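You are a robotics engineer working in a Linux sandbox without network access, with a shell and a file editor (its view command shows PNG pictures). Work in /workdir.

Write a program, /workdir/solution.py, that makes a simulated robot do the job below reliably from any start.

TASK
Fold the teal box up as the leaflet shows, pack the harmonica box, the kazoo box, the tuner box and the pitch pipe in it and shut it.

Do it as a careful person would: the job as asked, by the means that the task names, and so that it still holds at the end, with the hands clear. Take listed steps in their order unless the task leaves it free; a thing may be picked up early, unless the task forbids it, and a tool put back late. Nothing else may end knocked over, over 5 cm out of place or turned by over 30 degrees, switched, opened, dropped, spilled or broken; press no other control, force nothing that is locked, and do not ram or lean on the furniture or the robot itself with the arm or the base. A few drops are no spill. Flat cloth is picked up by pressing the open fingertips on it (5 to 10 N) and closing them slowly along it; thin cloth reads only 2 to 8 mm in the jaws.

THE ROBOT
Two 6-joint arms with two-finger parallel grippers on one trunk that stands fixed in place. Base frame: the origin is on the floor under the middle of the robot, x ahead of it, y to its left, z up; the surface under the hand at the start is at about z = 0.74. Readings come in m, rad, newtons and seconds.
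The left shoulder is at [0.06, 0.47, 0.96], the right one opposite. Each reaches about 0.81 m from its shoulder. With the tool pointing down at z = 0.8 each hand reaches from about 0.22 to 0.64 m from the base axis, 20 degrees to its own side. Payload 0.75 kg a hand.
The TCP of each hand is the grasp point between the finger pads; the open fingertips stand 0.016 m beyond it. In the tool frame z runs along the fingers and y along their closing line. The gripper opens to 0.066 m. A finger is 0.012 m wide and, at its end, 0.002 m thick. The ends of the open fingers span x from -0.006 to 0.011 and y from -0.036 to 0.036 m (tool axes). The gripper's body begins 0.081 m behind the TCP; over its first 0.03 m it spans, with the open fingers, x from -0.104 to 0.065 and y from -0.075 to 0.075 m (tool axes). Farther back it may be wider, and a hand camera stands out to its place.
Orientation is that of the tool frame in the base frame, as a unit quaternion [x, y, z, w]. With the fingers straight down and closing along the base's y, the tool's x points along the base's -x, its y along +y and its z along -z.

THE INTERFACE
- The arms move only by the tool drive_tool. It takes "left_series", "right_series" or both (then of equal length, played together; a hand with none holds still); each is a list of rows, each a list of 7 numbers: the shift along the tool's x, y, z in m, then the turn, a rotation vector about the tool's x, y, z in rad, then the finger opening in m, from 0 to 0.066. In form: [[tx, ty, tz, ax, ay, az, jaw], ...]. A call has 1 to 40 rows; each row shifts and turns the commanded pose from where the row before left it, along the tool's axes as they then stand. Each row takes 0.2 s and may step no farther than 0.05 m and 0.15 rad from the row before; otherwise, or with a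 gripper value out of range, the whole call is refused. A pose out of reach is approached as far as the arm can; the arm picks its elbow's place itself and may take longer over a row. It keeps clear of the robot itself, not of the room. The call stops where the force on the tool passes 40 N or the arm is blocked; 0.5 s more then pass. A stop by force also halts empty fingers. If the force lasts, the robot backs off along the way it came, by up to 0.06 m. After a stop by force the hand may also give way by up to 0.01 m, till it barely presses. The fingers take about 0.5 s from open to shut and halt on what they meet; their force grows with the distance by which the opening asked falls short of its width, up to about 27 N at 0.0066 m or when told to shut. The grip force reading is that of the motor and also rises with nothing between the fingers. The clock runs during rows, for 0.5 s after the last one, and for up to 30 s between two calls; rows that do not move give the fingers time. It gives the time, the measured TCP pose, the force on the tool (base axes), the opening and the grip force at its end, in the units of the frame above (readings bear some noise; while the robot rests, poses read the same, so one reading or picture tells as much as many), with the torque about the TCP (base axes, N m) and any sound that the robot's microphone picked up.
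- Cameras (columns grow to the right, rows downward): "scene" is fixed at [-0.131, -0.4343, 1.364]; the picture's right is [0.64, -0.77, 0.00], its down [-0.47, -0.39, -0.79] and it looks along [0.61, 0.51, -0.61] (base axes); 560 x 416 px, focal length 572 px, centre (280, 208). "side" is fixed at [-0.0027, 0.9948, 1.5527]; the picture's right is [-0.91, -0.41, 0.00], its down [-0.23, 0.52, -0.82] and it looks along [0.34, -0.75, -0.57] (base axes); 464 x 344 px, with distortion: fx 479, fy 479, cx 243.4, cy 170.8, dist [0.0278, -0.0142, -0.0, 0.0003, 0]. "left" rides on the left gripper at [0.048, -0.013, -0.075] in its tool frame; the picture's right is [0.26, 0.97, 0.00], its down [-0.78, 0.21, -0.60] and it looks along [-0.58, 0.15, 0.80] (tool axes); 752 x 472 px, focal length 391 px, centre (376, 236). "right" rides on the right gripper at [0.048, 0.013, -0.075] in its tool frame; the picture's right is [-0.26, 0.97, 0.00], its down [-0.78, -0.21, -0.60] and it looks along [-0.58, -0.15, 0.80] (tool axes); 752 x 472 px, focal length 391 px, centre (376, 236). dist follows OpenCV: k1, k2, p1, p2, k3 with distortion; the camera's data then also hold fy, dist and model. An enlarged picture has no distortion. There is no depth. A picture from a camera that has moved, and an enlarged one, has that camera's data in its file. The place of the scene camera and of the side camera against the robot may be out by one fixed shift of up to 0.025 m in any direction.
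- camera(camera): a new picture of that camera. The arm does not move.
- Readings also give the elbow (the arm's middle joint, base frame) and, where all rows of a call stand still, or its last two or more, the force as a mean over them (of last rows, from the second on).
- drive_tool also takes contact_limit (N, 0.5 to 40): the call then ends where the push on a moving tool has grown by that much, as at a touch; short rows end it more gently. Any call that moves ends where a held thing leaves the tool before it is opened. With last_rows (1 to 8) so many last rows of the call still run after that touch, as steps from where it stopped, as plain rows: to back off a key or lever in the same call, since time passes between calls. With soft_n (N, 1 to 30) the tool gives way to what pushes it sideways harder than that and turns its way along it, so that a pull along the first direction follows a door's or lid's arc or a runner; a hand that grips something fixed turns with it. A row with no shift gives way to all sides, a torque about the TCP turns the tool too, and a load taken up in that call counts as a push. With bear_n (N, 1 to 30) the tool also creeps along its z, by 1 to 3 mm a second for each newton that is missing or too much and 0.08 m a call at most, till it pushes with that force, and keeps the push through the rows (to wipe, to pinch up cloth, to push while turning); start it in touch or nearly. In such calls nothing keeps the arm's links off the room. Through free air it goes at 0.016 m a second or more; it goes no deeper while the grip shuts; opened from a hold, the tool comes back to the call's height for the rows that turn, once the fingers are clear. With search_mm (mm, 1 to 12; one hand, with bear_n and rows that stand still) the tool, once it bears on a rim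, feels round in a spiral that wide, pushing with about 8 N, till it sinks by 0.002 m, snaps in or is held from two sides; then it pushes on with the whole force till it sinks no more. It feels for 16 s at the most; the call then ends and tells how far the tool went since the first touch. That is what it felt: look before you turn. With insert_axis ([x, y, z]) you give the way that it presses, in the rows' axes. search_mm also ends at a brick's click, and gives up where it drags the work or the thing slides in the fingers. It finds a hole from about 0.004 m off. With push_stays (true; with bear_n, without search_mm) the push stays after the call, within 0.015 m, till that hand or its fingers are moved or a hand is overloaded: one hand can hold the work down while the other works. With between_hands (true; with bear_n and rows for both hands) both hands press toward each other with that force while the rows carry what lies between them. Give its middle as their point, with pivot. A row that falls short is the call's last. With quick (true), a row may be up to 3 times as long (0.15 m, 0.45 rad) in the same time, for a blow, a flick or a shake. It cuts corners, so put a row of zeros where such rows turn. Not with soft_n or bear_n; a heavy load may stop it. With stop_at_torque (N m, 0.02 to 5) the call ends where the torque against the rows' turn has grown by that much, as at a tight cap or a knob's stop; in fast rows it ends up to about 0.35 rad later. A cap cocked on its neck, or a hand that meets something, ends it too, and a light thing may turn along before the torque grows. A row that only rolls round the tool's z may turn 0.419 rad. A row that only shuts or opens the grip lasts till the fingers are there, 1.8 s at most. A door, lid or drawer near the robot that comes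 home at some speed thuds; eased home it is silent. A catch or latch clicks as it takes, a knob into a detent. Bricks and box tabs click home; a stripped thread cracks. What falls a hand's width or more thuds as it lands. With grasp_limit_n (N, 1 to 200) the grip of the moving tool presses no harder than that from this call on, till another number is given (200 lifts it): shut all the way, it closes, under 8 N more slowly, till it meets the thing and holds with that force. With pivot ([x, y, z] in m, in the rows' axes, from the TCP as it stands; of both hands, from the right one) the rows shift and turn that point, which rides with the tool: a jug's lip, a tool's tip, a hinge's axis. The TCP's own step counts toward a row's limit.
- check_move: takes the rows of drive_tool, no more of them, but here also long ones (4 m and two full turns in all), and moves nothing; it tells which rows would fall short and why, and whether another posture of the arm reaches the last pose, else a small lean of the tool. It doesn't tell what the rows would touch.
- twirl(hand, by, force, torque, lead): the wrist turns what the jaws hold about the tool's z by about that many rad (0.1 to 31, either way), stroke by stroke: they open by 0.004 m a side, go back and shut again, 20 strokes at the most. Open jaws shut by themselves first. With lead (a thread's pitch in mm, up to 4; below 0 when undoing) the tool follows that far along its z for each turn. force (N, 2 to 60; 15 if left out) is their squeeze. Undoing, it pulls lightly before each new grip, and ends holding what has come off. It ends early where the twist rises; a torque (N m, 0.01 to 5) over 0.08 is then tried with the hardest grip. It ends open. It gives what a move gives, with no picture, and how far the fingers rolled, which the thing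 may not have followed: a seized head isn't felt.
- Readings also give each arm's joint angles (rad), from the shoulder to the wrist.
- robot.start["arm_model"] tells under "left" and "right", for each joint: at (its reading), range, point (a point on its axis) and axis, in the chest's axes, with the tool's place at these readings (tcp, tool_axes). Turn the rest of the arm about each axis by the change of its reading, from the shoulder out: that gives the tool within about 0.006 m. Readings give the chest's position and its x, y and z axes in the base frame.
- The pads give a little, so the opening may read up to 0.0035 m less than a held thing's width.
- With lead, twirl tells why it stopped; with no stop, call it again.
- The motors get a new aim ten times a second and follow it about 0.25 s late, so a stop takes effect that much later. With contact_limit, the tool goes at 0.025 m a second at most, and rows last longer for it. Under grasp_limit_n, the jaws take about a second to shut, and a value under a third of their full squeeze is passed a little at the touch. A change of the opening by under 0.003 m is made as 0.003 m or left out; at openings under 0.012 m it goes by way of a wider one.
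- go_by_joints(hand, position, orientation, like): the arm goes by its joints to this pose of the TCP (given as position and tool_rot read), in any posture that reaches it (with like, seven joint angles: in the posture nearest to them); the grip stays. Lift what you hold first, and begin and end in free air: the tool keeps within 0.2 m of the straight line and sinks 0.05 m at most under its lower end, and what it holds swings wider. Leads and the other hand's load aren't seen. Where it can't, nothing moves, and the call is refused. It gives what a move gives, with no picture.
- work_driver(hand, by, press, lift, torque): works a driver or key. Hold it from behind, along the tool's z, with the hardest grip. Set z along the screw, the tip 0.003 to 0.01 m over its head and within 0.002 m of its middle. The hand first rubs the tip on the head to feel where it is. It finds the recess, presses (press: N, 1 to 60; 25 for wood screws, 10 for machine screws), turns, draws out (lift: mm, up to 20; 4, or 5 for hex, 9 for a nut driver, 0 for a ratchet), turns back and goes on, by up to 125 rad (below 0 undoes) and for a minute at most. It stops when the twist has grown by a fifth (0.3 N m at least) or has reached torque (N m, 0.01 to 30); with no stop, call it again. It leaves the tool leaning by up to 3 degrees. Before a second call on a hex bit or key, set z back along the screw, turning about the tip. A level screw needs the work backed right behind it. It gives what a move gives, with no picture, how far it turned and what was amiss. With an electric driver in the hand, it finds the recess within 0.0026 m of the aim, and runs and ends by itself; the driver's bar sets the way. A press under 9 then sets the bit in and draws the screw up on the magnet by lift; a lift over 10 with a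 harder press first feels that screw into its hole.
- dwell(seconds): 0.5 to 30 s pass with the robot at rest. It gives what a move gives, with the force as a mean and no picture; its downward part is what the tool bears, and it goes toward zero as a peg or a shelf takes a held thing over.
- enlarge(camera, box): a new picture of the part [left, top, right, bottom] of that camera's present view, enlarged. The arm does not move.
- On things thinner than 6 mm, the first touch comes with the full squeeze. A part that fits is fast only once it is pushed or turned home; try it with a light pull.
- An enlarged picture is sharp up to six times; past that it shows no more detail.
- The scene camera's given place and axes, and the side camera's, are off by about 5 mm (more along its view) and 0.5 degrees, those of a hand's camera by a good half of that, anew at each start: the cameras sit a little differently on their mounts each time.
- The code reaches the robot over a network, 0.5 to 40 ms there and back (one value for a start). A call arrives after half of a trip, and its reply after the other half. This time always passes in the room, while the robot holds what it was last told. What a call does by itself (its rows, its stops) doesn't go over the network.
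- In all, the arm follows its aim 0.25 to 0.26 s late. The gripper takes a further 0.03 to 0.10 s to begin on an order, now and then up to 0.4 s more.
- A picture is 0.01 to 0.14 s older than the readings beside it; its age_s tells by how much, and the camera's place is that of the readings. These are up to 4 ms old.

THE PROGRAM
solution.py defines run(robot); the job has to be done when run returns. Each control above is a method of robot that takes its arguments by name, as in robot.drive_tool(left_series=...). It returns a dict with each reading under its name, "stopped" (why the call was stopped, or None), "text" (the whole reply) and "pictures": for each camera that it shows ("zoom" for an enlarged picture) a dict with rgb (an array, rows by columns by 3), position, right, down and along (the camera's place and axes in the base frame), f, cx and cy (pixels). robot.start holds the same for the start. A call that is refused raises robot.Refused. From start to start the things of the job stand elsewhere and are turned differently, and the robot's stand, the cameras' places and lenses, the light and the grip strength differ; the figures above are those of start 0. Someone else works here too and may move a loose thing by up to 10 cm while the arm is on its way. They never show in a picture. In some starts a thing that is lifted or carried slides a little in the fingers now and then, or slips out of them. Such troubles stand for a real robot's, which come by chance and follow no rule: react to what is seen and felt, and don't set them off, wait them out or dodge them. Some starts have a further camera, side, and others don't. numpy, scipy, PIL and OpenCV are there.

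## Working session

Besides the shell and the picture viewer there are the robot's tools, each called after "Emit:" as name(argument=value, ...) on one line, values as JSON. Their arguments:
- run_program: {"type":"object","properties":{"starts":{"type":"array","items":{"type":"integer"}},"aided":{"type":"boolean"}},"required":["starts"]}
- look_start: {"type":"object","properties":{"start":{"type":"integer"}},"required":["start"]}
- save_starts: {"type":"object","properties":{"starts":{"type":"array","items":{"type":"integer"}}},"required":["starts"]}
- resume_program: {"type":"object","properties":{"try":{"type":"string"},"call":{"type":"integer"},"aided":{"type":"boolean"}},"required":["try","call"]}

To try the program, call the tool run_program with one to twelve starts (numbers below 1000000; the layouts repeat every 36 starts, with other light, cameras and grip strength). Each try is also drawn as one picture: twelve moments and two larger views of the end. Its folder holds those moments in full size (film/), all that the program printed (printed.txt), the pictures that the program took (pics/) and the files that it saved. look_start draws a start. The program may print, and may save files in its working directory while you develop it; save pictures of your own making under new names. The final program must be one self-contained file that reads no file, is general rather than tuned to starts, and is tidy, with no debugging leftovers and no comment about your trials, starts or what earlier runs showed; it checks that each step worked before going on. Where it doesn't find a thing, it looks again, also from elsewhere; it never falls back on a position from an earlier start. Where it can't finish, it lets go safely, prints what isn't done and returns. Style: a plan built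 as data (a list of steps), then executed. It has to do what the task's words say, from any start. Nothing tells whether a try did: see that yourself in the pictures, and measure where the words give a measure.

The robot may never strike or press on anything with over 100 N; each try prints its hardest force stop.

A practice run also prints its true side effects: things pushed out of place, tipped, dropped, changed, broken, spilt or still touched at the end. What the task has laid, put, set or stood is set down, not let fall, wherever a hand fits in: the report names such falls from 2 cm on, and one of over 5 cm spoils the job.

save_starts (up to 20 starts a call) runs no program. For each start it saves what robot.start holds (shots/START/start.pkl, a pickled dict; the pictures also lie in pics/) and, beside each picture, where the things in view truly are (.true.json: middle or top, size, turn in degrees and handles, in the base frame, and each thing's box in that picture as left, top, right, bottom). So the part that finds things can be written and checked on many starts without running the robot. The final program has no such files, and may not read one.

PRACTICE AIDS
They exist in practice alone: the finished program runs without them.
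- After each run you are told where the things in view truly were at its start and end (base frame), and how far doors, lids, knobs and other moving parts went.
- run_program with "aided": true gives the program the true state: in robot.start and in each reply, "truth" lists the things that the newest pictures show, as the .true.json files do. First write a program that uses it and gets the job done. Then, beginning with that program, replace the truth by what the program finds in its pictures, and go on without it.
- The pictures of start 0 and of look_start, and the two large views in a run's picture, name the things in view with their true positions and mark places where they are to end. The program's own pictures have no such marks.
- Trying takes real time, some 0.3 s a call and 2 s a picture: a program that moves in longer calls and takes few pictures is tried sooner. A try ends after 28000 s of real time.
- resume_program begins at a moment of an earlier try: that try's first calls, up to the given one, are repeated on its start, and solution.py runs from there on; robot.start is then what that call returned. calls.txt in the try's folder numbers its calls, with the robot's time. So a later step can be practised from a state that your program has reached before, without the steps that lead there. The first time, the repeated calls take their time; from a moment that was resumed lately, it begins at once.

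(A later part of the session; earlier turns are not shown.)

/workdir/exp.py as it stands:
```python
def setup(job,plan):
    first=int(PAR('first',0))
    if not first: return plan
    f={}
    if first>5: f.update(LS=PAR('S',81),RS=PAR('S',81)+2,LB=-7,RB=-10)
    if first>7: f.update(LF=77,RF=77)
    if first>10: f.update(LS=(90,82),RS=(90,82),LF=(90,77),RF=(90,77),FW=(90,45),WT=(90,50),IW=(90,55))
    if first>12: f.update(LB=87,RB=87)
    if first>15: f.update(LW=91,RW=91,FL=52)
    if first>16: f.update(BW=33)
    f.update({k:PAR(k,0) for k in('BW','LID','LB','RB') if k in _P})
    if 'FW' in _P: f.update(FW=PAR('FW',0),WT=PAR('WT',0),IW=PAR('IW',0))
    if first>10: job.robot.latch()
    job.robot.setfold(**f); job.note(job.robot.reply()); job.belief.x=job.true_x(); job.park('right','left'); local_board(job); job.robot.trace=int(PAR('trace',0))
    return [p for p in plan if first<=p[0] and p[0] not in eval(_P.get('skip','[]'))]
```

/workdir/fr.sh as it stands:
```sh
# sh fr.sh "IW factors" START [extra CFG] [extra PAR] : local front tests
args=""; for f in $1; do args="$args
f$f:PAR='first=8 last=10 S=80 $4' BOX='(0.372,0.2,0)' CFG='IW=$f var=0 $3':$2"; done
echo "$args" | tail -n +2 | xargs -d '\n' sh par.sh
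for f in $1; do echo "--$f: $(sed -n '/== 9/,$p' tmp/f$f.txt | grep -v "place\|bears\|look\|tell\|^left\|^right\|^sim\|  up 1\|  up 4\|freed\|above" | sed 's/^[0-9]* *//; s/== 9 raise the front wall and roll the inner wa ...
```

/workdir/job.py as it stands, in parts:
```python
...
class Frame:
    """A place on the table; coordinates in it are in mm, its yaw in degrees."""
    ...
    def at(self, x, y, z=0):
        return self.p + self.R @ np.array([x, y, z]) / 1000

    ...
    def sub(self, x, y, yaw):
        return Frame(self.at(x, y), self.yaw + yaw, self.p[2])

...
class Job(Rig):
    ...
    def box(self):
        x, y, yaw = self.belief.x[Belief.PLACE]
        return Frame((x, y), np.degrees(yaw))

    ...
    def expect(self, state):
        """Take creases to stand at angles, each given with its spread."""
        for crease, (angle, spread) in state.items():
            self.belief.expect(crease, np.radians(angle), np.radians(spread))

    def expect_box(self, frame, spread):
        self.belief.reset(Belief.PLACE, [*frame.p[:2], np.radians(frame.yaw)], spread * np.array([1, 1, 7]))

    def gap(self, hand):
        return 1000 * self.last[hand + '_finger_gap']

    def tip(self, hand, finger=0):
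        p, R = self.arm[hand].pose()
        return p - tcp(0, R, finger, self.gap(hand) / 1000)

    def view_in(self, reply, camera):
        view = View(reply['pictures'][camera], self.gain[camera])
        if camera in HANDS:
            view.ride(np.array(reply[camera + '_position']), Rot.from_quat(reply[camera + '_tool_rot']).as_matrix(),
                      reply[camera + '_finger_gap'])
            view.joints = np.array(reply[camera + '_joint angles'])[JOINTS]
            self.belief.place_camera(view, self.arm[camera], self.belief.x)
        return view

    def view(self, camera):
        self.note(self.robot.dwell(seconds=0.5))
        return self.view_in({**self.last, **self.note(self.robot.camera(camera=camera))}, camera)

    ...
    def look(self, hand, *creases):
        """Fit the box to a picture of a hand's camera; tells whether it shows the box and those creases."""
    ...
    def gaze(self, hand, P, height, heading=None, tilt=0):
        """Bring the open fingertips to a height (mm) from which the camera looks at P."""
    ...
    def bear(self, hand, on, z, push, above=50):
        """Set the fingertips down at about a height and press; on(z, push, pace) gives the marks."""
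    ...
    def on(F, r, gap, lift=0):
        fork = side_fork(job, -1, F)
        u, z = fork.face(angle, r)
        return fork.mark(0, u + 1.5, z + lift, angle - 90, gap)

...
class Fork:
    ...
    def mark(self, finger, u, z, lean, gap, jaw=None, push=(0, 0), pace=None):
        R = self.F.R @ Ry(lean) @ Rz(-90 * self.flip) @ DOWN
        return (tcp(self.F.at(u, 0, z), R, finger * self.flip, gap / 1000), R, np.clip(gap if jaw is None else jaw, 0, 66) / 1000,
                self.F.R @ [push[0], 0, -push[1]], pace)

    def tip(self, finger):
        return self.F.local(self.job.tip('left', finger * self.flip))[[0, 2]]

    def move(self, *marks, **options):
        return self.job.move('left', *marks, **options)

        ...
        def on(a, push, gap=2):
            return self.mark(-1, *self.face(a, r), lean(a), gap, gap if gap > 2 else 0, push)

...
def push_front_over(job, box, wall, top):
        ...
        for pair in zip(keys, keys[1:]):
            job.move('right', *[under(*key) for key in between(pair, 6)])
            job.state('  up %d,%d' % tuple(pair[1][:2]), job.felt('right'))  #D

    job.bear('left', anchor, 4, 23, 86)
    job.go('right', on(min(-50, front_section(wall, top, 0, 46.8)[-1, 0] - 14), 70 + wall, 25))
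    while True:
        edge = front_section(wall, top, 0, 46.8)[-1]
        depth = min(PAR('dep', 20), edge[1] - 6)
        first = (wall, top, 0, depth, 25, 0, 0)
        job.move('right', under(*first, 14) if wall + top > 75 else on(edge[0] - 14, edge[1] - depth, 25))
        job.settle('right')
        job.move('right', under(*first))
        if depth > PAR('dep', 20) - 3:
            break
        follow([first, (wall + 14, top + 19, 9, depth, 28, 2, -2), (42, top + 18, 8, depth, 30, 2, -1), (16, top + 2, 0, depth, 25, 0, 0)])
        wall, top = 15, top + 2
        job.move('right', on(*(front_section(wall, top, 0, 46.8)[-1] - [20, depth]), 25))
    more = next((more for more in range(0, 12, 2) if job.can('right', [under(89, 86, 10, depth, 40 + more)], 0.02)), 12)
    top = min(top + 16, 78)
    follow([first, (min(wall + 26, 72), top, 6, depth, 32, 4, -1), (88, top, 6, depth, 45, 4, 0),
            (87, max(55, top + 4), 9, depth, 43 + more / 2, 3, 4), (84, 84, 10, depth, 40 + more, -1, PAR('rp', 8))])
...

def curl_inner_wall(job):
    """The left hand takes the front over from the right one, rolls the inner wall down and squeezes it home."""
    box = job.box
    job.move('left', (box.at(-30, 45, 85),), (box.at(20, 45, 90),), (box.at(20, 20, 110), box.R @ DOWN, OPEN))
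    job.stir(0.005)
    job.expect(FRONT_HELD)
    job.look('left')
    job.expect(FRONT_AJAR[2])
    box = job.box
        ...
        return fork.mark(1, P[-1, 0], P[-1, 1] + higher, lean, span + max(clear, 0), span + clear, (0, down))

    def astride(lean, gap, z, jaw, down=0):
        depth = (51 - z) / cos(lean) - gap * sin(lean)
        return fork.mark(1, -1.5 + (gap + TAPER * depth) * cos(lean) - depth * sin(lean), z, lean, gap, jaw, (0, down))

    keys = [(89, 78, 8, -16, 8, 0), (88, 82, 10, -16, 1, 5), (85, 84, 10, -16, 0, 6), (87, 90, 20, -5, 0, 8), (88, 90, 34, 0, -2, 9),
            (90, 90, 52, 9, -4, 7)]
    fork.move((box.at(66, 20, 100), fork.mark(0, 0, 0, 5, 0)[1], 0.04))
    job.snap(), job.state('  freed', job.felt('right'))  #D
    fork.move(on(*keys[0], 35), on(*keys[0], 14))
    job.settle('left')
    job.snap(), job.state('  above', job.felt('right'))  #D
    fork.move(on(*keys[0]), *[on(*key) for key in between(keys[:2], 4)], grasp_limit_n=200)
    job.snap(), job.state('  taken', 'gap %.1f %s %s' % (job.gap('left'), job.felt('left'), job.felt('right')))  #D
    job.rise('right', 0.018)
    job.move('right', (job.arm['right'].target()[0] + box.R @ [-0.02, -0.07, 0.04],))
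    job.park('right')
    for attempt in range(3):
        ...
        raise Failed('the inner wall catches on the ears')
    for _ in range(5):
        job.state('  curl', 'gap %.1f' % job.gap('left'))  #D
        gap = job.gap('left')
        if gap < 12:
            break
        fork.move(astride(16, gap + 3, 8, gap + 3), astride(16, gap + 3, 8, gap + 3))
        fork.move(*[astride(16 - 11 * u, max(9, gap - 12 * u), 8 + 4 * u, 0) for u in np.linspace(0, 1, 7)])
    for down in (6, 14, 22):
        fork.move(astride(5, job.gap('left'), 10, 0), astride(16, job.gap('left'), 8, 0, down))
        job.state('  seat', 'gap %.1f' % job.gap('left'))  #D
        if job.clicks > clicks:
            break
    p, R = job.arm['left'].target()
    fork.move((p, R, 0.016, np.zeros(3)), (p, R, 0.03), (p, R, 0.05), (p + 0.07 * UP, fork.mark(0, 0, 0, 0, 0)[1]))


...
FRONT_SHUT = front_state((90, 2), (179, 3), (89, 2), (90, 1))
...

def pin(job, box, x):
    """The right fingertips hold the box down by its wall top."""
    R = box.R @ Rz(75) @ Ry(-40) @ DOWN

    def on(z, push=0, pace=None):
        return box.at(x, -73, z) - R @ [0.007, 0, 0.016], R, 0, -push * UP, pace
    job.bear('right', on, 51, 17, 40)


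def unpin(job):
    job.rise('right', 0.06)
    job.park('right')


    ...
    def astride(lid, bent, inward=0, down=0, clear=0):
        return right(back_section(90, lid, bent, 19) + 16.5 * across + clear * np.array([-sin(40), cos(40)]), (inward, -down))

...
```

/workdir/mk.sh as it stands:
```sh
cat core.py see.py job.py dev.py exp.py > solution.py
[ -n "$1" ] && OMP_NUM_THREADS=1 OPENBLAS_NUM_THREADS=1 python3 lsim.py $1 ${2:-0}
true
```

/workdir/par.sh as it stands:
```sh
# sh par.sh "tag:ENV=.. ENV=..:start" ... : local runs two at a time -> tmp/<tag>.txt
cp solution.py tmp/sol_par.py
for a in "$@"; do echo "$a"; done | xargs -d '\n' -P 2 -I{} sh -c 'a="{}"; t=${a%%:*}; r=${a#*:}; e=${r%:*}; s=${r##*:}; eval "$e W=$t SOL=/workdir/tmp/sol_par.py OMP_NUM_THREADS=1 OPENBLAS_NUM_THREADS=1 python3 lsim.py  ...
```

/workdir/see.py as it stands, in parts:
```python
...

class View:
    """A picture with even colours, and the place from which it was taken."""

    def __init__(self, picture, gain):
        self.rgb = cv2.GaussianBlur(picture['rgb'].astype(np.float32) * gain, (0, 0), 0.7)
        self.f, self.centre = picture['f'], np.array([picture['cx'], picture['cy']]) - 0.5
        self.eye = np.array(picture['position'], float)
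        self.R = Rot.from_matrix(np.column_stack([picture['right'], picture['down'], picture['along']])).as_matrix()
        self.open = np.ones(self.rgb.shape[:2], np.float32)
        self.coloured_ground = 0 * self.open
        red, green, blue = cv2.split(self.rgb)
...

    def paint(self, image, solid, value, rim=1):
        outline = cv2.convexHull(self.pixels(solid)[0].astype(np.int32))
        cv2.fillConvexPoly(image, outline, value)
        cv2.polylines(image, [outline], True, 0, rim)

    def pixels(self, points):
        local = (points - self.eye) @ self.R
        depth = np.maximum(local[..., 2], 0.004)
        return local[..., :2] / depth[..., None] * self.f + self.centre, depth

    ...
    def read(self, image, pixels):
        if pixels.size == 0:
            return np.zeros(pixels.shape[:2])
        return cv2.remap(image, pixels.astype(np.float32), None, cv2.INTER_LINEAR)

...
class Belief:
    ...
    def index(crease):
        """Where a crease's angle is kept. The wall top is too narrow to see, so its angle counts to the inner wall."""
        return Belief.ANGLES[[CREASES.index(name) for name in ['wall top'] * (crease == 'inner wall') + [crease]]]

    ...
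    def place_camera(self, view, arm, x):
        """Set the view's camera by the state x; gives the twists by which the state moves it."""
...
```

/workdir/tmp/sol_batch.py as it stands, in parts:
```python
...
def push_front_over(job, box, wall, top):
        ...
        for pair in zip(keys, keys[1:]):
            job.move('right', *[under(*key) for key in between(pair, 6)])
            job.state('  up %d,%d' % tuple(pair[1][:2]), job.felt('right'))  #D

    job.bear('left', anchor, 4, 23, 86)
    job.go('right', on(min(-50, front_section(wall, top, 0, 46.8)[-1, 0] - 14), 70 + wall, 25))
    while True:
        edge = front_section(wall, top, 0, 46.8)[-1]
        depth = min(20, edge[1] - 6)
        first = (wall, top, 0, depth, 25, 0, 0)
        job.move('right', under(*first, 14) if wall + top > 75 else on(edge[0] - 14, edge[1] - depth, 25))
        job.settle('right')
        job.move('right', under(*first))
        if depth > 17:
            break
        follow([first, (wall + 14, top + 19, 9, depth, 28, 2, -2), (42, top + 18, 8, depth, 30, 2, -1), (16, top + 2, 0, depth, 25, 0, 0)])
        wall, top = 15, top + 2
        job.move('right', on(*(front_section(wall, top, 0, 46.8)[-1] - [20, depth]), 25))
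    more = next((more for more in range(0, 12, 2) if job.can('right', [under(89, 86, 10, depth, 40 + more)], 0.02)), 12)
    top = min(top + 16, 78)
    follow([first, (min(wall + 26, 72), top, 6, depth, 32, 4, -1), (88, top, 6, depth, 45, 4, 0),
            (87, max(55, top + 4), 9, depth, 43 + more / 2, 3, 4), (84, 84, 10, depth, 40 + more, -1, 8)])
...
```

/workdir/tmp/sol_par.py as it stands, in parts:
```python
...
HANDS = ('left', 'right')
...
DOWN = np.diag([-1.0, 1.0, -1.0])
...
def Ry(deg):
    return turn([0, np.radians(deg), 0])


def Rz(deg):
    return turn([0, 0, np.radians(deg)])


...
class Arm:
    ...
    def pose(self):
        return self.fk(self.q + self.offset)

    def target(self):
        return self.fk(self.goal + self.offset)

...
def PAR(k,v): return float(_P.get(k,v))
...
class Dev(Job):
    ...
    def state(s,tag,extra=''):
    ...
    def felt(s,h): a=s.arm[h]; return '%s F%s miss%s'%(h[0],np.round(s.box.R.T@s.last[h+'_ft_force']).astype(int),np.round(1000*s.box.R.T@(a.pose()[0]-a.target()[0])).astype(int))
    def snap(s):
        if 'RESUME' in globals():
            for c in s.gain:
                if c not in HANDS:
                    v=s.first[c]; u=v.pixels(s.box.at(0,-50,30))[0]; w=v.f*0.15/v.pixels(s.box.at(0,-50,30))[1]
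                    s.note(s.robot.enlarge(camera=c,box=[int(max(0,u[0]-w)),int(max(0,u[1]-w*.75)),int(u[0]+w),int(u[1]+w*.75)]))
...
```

```bash
cd /workdir; python3 - <<'E'
s=open('job.py').read()
s=s.replace("depth = min(PAR('dep', 20), edge[1] - 6)","depth = min(20, edge[1] - 6)").replace("if depth > PAR('dep', 20) - 3:","if depth > 17:")
s=s.replace("""    fork.move((box.at(66, 20, 100), fork.mark(0, 0, 0, 5, 0)[1], 0.04))
""","""    fork.move((box.at(66, 10, 125), fork.mark(0, 0, 0, 5, 0)[1], 0.04))
""")
s=s.replace("fork.move(on(*keys[0], 35), on(*keys[0], 14))","fork.move(on(*keys[0], 50), on(*keys[0], 18))")
old=s[s.index("    for down in (6, 14, 22):"):s.index("    p, R = job.arm['left'].target()\n    fork.move((p, R, 0.016")]
new="""    for aside in (None, 0, 3, -3):
        fork.move(astride(5, job.gap('left'), 10, 0))
        if aside is not None:
            pin(job, pinched(job).sub(0, 2 + aside, 0), -60, 55, 24, 30)
            job.state('  pinned', job.felt('right')), job.snap()  #D
        fork.move(astride(16, job.gap('left'), 8, 0, 8))
        job.state('  seat', 'gap %.1f' % job.gap('left'))  #D
        if aside is not None:
            unpin(job)
        if job.clicks > clicks:
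            break
"""
s=s.replace(old,new)
s=s.replace("""def curl_inner_wall(job):""","""def pinched(job):
    \"\"\"Where the box is while the left hand pinches its front.\"\"\"
    job.expect_box(Frame(job.tip('left'), job.box.yaw).sub(-66, 73, 0), 0.005)
    job.expect(FRONT_SHUT)
    job.gaze('right', job.box.at(-70, -60, 30), 120)
    job.look('right')
    return job.box


def curl_inner_wall(job):""")
s=s.replace("""def pin(job, box, x):
    \"\"\"The right fingertips hold the box down by its wall top.\"\"\"
    R = box.R @ Rz(75) @ Ry(-40) @ DOWN
""","""def pin(job, box, x, height=51, force=17, tilt=40):
    \"\"\"The right fingertips hold the box down by its wall top.\"\"\"
    R = box.R @ Rz(75) @ Ry(-tilt) @ DOWN
""").replace("job.bear('right', on, 51, 17, 40)","job.bear('right', on, height, force, 40)")
s=s.replace("""            self.belief.place_camera(view, self.arm[camera], self.belief.x)
        return view
""","""            self.belief.place_camera(view, self.arm[camera], self.belief.x)
            view.hide(*self.arm[HANDS[camera == 'left']].pose())
        return view
""")
open('job.py','w').write(s)
s=open('see.py').read()
s=s.replace("""    def paint(self, image""","""    def hide(self, p, R):
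        \"\"\"Blank out the other hand.\"\"\"
        for solid in (part @ R.T + p for part in GRIPPER):
            if self.pixels(solid)[1].min() > 0.02:
                self.paint(self.open, solid, 0, 5)

    def paint(self, image""")
s=s.replace("""

class View:""","""
GRIPPER = [np.array([(x, y, z) for xs, width, z in part for x in xs for y in (-width, width)]) / 1000
           for part in ((((-5, 9), 10, 17), ((-27, 30), 42, -70)), (((-25, 70), 75, -68), ((-40, 70), 75, -110)))]


class View:""")
open('see.py','w').write(s)
E
sed -i 's/FINGER = np.array(\(.*\)) \/ 1000$/&/' see.py; grep -n -A4 "^FINGER" see.py; sh mk.sh; sh fr.sh "1.15 1.05 0.92 0.88 0.85 0.8" 7 "" "r=18 dn=1.5"
```

```text
105:FINGER = np.array([(x, y, z) for xs, ys, z in (((-4, 8), (-0.5, 3), 17.5), ((-25, 24), (4, 30), -50)) for x in xs for y in ys]) / 1000
106-
107-GRIPPER = [np.array([(x, y, z) for xs, width, z in part for x in xs for y in (-width, width)]) / 1000
108-           for part in ((((-5, 9), 10, 17), ((-27, 30), 42, -70)), (((-25, 70), 75, -68), ((-40, 70), 75, -110)))]
109-
--1.15:  LF=77 WT=15 ;up 88,32 FW=89 LF=93;up 87,55 LF=98 WT=39;up 84,84 FW=84 LF=95 WT=76 IW=11;taken WT=87 gap 29.4;eased gap 28.7;down FW=90 LF=90 WT=93 IW=65 z 23.0;curl gap 22.0;curl WT=68 IW=101 gap 14.7;curl IW=110 gap 8.5; click;seat WT=89 IW=92 gap 15.1;| END FW=89 LF=90 WT=86 IW=94 ;
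--1.05:  LF=77 WT=13 ;up 88,31 FW=89 LF=93 WT=28;up 87,55 LF=98 WT=38;up 84,84 FW=84 LF=95 WT=75 IW=12;taken WT=86 gap 29.4;eased gap 28.7;down FW=90 WT=90 IW=68 z 22.2;curl gap 22.0;curl WT=68 IW=113 gap 8.5; click;seat WT=88 IW=93 gap 14.8;| END FW=89 LF=90 WT=84 IW=96 ;
--0.92:  LF=77 IW=16 ;up 88,35 FW=90 LF=91 IW=31;up 87,55 LF=94 WT=18 IW=39;up 84,84 FW=84 LF=89 WT=46 IW=50;taken WT=51 IW=52 gap 29.8;eased gap 29.1;down FW=90 LF=92 WT=86 IW=72 z 18.6;curl gap 22.6;curl WT=66 IW=115 gap 8.3; click;seat WT=83 IW=98 gap 15.1;| END FW=89 LF=90 WT=79 IW=101 ;
--0.88:  LF=77 IW=18 ;up 88,36 FW=90 LF=91 IW=35;up 87,55 LF=93 WT=15 IW=43;up 84,84 FW=85 LF=89 WT=30 IW=67;taken IW=77 gap 29.3;eased IW=80 gap 28.9;down FW=90 LF=92 WT=38 IW=112 z 28.3;curl gap 23.4;curl WT=57 IW=123 gap 8.8;seat WT=64 IW=116 gap 14.6;pinned;seat WT=67 IW=114 gap 14.8;pinned;seat WT=75 IW=106 gap 15.1; click;| END FW=89 LF=90 WT=75 IW=104 ;
--0.85:  LF=77 IW=19 ;up 88,36 FW=90 LF=91 IW=35;up 87,55 WT=14 IW=45;up 84,84 FW=86 WT=18 IW=79;taken IW=91 gap 28.9;eased WT=16 IW=95 gap 28.8;down FW=90 WT=31 IW=117 z 28.3;curl gap 24.5;curl WT=50 IW=123 gap 12.6;curl WT=54 gap 8.2;seat WT=59 gap 14.6;pinned;seat WT=75 IW=106 gap 15.0; click;| END FW=89 LF=90 WT=70 IW=109 ;
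--0.8:  LF=77 IW=20 ;up 88,37 FW=90 LF=91 WT=8 IW=36;up 87,55 WT=13 IW=46;up 84,84 FW=86 IW=84;taken IW=97 gap 29.2;eased IW=100 gap 28.7;down FW=90 WT=30 IW=119 z 26.9;curl gap 24.5;curl WT=54 IW=125 gap 8.6;seat WT=62 IW=119 gap 14.5;pinned;seat WT=66 IW=115 gap 14.8;pinned;seat WT=70 IW=111 gap 15.2;STOP;pinned;seat WT=66 IW=115 gap 15.3;TROUBLE('the inner wall is not in its slots')
```

```bash
cd /workdir && ls && wc -l core.py see.py job.py dev.py exp.py
```

```text
an1.py
an2.py
an3.py
an4.py
an5.py
batch.sh
core.py
dev.py
eartab.py
exp.py
exp_local.py
exp_resume.py
exp_side.py
fake.py
fr.sh
job.py
job_047.py
job_048.py
job_050.py
last.sh
lay.py
lg.sh
lib0.py
lsim.py
mk.sh
mont.py
old_prim_sweep.py
outl.py
par.sh
pics
prim.py
prim_043.py
pv.py
reach.py
rect.py
runs
see.py
shots
solution.py
start0
t1.py
t2.py
t3.py
t4.py
t5.py
t6.py
tmp
top.py
vis0.py
  276 core.py
  362 see.py
 1197 job.py
  102 dev.py
   15 exp.py
 1952 total
```

```bash
cd /workdir && cat core.py
```

```text
import re

import numpy as np
from scipy.spatial.transform import Rotation as Rot

HANDS = ('left', 'right')
UP = np.array([0.0, 0.0, 1.0])
DOWN = np.diag([-1.0, 1.0, -1.0])
OPEN = 0.066
JOINTS = [0, 1, 3, 4, 5, 6]


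def turn(v):
    v = np.asarray(v, float)
    a = np.sqrt(v @ v)
    if a < 1e-12:
        return np.eye(3)
    x, y, z = v / a
    K = np.array([[0, -z, y], [z, 0, -x], [-y, x, 0]])
    return np.eye(3) + np.sin(a) * K + (1 - np.cos(a)) * K @ K


def turn_of(R):
    return Rot.from_matrix(R).as_rotvec()


def unit(v):
    v = np.asarray(v, float)
    return v / np.linalg.norm(v)


def Rx(deg):
    return turn([np.radians(deg), 0, 0])


def Ry(deg):
    return turn([0, np.radians(deg), 0])


def Rz(deg):
    return turn([0, 0, np.radians(deg)])


def halves(row):
    shift, spin = np.array(row[:3]) / 2, np.array(row[3:6]) / 2
    return [[float(x) for x in np.r_[t, spin, row[6]]] for t in (shift, turn(spin).T @ shift)]


class Unreachable(Exception):
    pass


class Arm:
    """Kinematics of one arm, and the aims that bring it to a pose in spite of its friction."""
    GIVE = np.array([6.5, 3.6, 4.2, 15, 15, 50]) / 1000
    MAX_REACH = 0.596

    def __init__(self, name, start):
        model, chest = start['arm_model'][name], np.array(start['chest position'])
        self.name = name
        self.q0 = np.array(model['at'])[JOINTS]
        self.points = np.array(model['point'])[JOINTS] + chest
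        self.axes = np.array([unit(model['axis'][j]) for j in JOINTS])
        self.limits = np.array(model['range'])[JOINTS]
        self.p0 = np.array(model['tcp']) + chest
        self.R0 = Rot.from_matrix(np.array(model['tool_axes']).T).as_matrix()
        self.shoulder = self.points[1]
        elbow = self.chain(np.array([0, self.limits[1, 1] - 0.04, 0, 0, 0, 0]))[3][2] - self.shoulder
        self.lowest_elbow = np.array([np.hypot(*elbow[:2]), elbow[2]])
        self.forearm = np.linalg.norm(self.points[4] - self.points[2])
        self.offset = np.zeros(6)
        self.q = self.q0.copy()
        self.goal = self.q0.copy()
        self.aim = self.fk(self.q0)
        self.sense = np.zeros(6)
        self.trim = np.zeros(6)
        self.push = np.zeros(3)
        self.jaw = self.jaw_sent = OPEN
        self.lost = False

    def chain(self, q):
        R, t, axes, points = np.eye(3), np.zeros(3), [], []
        for axis, point, angle in zip(self.axes, self.points, q - self.q0):
            axes.append(R @ axis)
            points.append(R @ point + t)
            r = turn(axis * angle)
            t, R = t + R @ (point - r @ point), R @ r
        return R @ self.p0 + t, R @ self.R0, np.array(axes), np.array(points)

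    def fk(self, q):
        return self.chain(q)[:2]

    def jacobian(self, q):
        p, R, axes, points = self.chain(q)
        return p, R, np.vstack([np.cross(axes, p - points).T, axes.T])

    def ik(self, p, R, q):
        if np.linalg.norm(p - 0.2 * R[:, 2] - self.shoulder) > self.MAX_REACH:
            raise Unreachable('%s arm: too far' % self.name)
        q = np.array(q, float)
        for _ in range(60):
            p1, R1, J = self.jacobian(q)
            e = np.r_[p - p1, turn_of(R @ R1.T)]
            if np.abs(e).max() < 2e-5:
                if (q < self.limits[:, 0] + 0.04).any() or (q > self.limits[:, 1] - 0.04).any():
                    raise Unreachable('%s arm: joint at its end %s' % (self.name, q.round(2)))
                return q
            d = np.linalg.solve(J.T @ J + 1e-6 * np.eye(6), J.T @ e)
            q += d * min(1, 0.3 / np.abs(d).max())
        raise Unreachable('%s arm: no posture' % self.name)

    def slack(self, wrist):
        """How much farther than this point the wrist could go."""
        d = wrist - self.shoulder
        d, elbow = np.array([np.hypot(*d[:2]), d[2]]), self.lowest_elbow
        far = self.MAX_REACH - np.hypot(*d)
        return min(far, self.forearm - np.hypot(*(d - elbow))) if d[1] * elbow[0] < elbow[1] * d[0] else far

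    def posture(self, p, R):
        """Joint angles for a pose, elbow up and wrist unflipped."""
        d = (p - 0.2 * R[:, 2] - self.shoulder)[:2]
        heading = np.arctan2(d[1], d[0])
        seed = np.array([heading, 0.4, 1.2, 0, 1.5, 0])
        twist = Rot.from_matrix(self.fk(seed)[1].T @ R).as_quat()
        seed[5] = (2 * np.arctan2(twist[2], twist[3]) * np.sign(self.axes[5] @ self.R0[:, 2]) + np.pi) % (2 * np.pi) - np.pi
        return self.ik(p, R, seed) - self.offset

    def pose(self):
        return self.fk(self.q + self.offset)

    def target(self):
        return self.fk(self.goal + self.offset)

    def lag(self, q):
        """Middle and half width of the band in which each joint comes to rest beside its aim."""
        p, R, axes, points = self.chain(q)
        masses = [(0.8, 0.3 * points[1] + 0.7 * points[2]), (0.9, points[3]), (0.7, p - 0.11 * R[:, 2])]
        load = sum(9.81 * m * np.linalg.norm((c - self.shoulder)[:2]) for m, c in masses)
        half = 0.00205 * load
        return np.array([0, 0.004 + half, 0.008, 0, 0, 0]), np.array([0.002, half, 0.008, 0.003, 0.004, 0.0035])

    def row(self, q, jaw, push):
        """The row that takes the joints on to q while the tool pushes with the force push."""
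        self.sense = np.clip(self.sense + (q - self.goal) / 0.002, -1, 1)
        self.goal, self.jaw, self.push = q, jaw, push
        middle, half = self.lag(q)
        torque = self.jacobian(q)[2][:3].T @ push
        sense = self.sense.copy()
        sense[1:3] += (np.sign(torque) - sense)[1:3] * np.clip(-push[2] / 8, 0, 1)
        aim = q - middle + half * sense + self.trim + self.GIVE * torque
        (p0, R0), (p1, R1) = self.aim, self.fk(aim)
        self.aim = p1, R1
        if abs(jaw - self.jaw_sent) >= 0.003 or jaw in (0, OPEN):
            self.jaw_sent = jaw
        return [float(x) for x in np.r_[R0.T @ (p1 - p0), turn_of(R0.T @ R1), self.jaw_sent]]


class Rig:
    def __init__(self, robot):
        self.robot = robot
        self.arm = {h: Arm(h, robot.start) for h in HANDS}
        self.clicks = 0
        self.note(robot.start)

    def note(self, reply):
        if 'clock' in reply:
            self.last = reply
            self.clicks += sum(line.count('click') for line in reply['text'].splitlines() if line.startswith('heard'))
            for h, arm in self.arm.items():
                arm.q = np.array(reply[h + '_joint angles'])[JOINTS]
        return reply

    def sync(self, hand):
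        """Go by the joints to where the hand is, which makes the commanded pose known again."""
        arm = self.arm[hand]
        p, R = arm.fk(arm.q)
        try:
            self.note(self.robot.go_by_joints(hand=hand, position=p.tolist(), orientation=Rot.from_matrix(R).as_quat().tolist(),
                                              like=np.insert(arm.q, 2, 0.0).tolist()))
        except self.robot.Refused:
            arm.goal, arm.lost = arm.q.copy(), True
            return
        arm.aim, arm.goal, arm.trim, arm.push, arm.lost = (p, R), arm.q.copy(), np.zeros(6), np.zeros(3), False

    def path(self, hand, marks, step=0.025):
        """Joint rows through marks, each (position, rotation, jaw, push); None keeps a value."""
        arm = self.arm[hand]
        (p0, R0), jaw0, push0, q, rows = arm.target(), arm.jaw, arm.push, arm.goal, []
        for mark in marks:
            mark = tuple(mark) + (None,) * (5 - len(mark))
            p, R, jaw, push, pace = (a if m is None else m for m, a in zip(mark, (p0, R0, jaw0, push0, step)))
            p, push, w = np.asarray(p, float), np.asarray(push, float), turn_of(R @ R0.T)
            n = max(1, int(np.ceil(max(np.linalg.norm(p - p0) / pace, np.linalg.norm(w) / min(0.1 if pace < 0.03 else 0.14, pace * 10),
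                                       np.linalg.norm(push - push0) / 6))))
            for k in range(n):
                swing = np.abs(arm.ik(p0 + (p - p0) * (k + 1) / n, turn(w * (k + 1) / n) @ R0, q + arm.offset) - arm.offset - q).max()
                for u in np.linspace(k, k + 1, 2 + int(swing / 0.22))[1:] / n:
                    q = arm.ik(p0 + (p - p0) * u, turn(w * u) @ R0, q + arm.offset) - arm.offset
                    rows.append((q, jaw0 + (jaw - jaw0) * u, push0 + (push - push0) * u))
            p0, R0, jaw0, push0 = p, R, jaw, push
        return rows

    def play(self, paths, holding=False, **options):
        """Send rows to the hands; gives the reason if they were stopped."""
        n = max(len(rows) for rows in paths.values())
        done = 0
        while done < n:
            before = {h: dict(vars(self.arm[h])) for h in paths}
            series, sent = {h + '_series': [] for h in paths}, []
            while done < n and len(sent) < 39:
                rows = {h: self.arm[h].row(*way[min(done, len(way) - 1)]) for h, way in paths.items()}
                long = any(np.linalg.norm(r[:3]) > 0.049 or np.linalg.norm(r[3:6]) > 0.149 for r in rows.values())
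                for h, r in rows.items():
                    series[h + '_series'] += halves(r) if long else [r]
                done += 1
                sent += [done] * (1 + long)
            verdict = self.robot.check_move(**series)['text']
            if 'short' in verdict:
                for h in paths:
                    vars(self.arm[h]).update(before[h])
                raise Unreachable(verdict)
            stopped = self.note(self.robot.drive_tool(**series, **options))['stopped']
            if stopped:
                for arm in (self.arm[h] for h in HANDS if h in paths or h + ' hand' in stopped):
                    arm.aim = arm.fk(arm.q - arm.lag(arm.q)[0])
                    arm.goal, arm.trim, arm.push, arm.lost = arm.q.copy(), np.zeros(6), np.zeros(3), True
                row = re.search(r'in row (\d+)', stopped)
                if holding or 'held thing' not in stopped or not row:
                    return stopped
                done = sent[int(row.group(1)) - 1]

    def move(self, hand, *marks, step=0.025, **options):
        return self.play({hand: self.path(hand, marks, step)}, **options)

    def travel(self, hand, mark, slower=1, **options):
        """Go through free air, joint by joint, to a mark."""
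        arm = self.arm[hand]
        if arm.lost:
            self.sync(hand)
        q0, q1 = arm.goal, arm.posture(*mark[:2])
        way = [arm.fk(q0 + (q1 - q0) * u) for u in np.linspace(0, 1, 11)]
        n = 1 + int(10 * max(max(np.linalg.norm(b[0] - a[0]) / 0.035, np.linalg.norm(turn_of(b[1] @ a[1].T)) / 0.11)
                             for a, b in zip(way, way[1:])))
        n = max(n, 1 + int(np.abs(q1 - q0)[1:3].max() / 0.06)) * slower
        floor, rows = min(way[0][0][2], way[-1][0][2]), []
        for u in np.arange(1, n + 1) / n:
            q = q0 + (q1 - q0) * u
            p, R = arm.fk(q)
            rows.append((arm.ik(np.r_[p[:2], floor], R, q) if p[2] < floor - 0.001 else q, mark[2], np.zeros(3)))
        return self.play({hand: rows}, **options)

    def both(self, left, right, step=0.025):
        return self.play({'left': self.path('left', left, step), 'right': self.path('right', right, step)})

    def freeze(self, hand, push):
        """Leave a hand where it has got to, held there mostly by the friction of its joints."""
        arm = self.arm[hand]
        arm.goal, arm.sense, arm.trim = arm.q.copy(), np.zeros(6), np.zeros(6)
        self.play({hand: [(arm.goal, arm.jaw, -push * UP)]})

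    def settle(self, hand, tolerance=0.0012, tries=4):
        """Trim the aim till the free hand stands where it was sent."""
        arm = self.arm[hand]
        goal = arm.goal.copy()
        for _ in range(tries):
            miss = arm.target()[0] - arm.pose()[0]
            if np.linalg.norm(miss) < tolerance:
                break
            d = goal - arm.q
            d[:3] = np.linalg.solve(arm.jacobian(arm.q)[2][:3, :3], miss)
            d[3:] = 0
            middle, half = arm.lag(goal)
            onward = np.where(np.abs(d) > 0.0012, np.sign(d), arm.sense)
            arm.trim = np.clip(arm.trim + np.where(onward * arm.sense > 0, 0.9, 0.6) * d, -0.02, 0.02)
            arm.sense = onward
            self.play({hand: [(goal, arm.jaw, arm.push)]})
```

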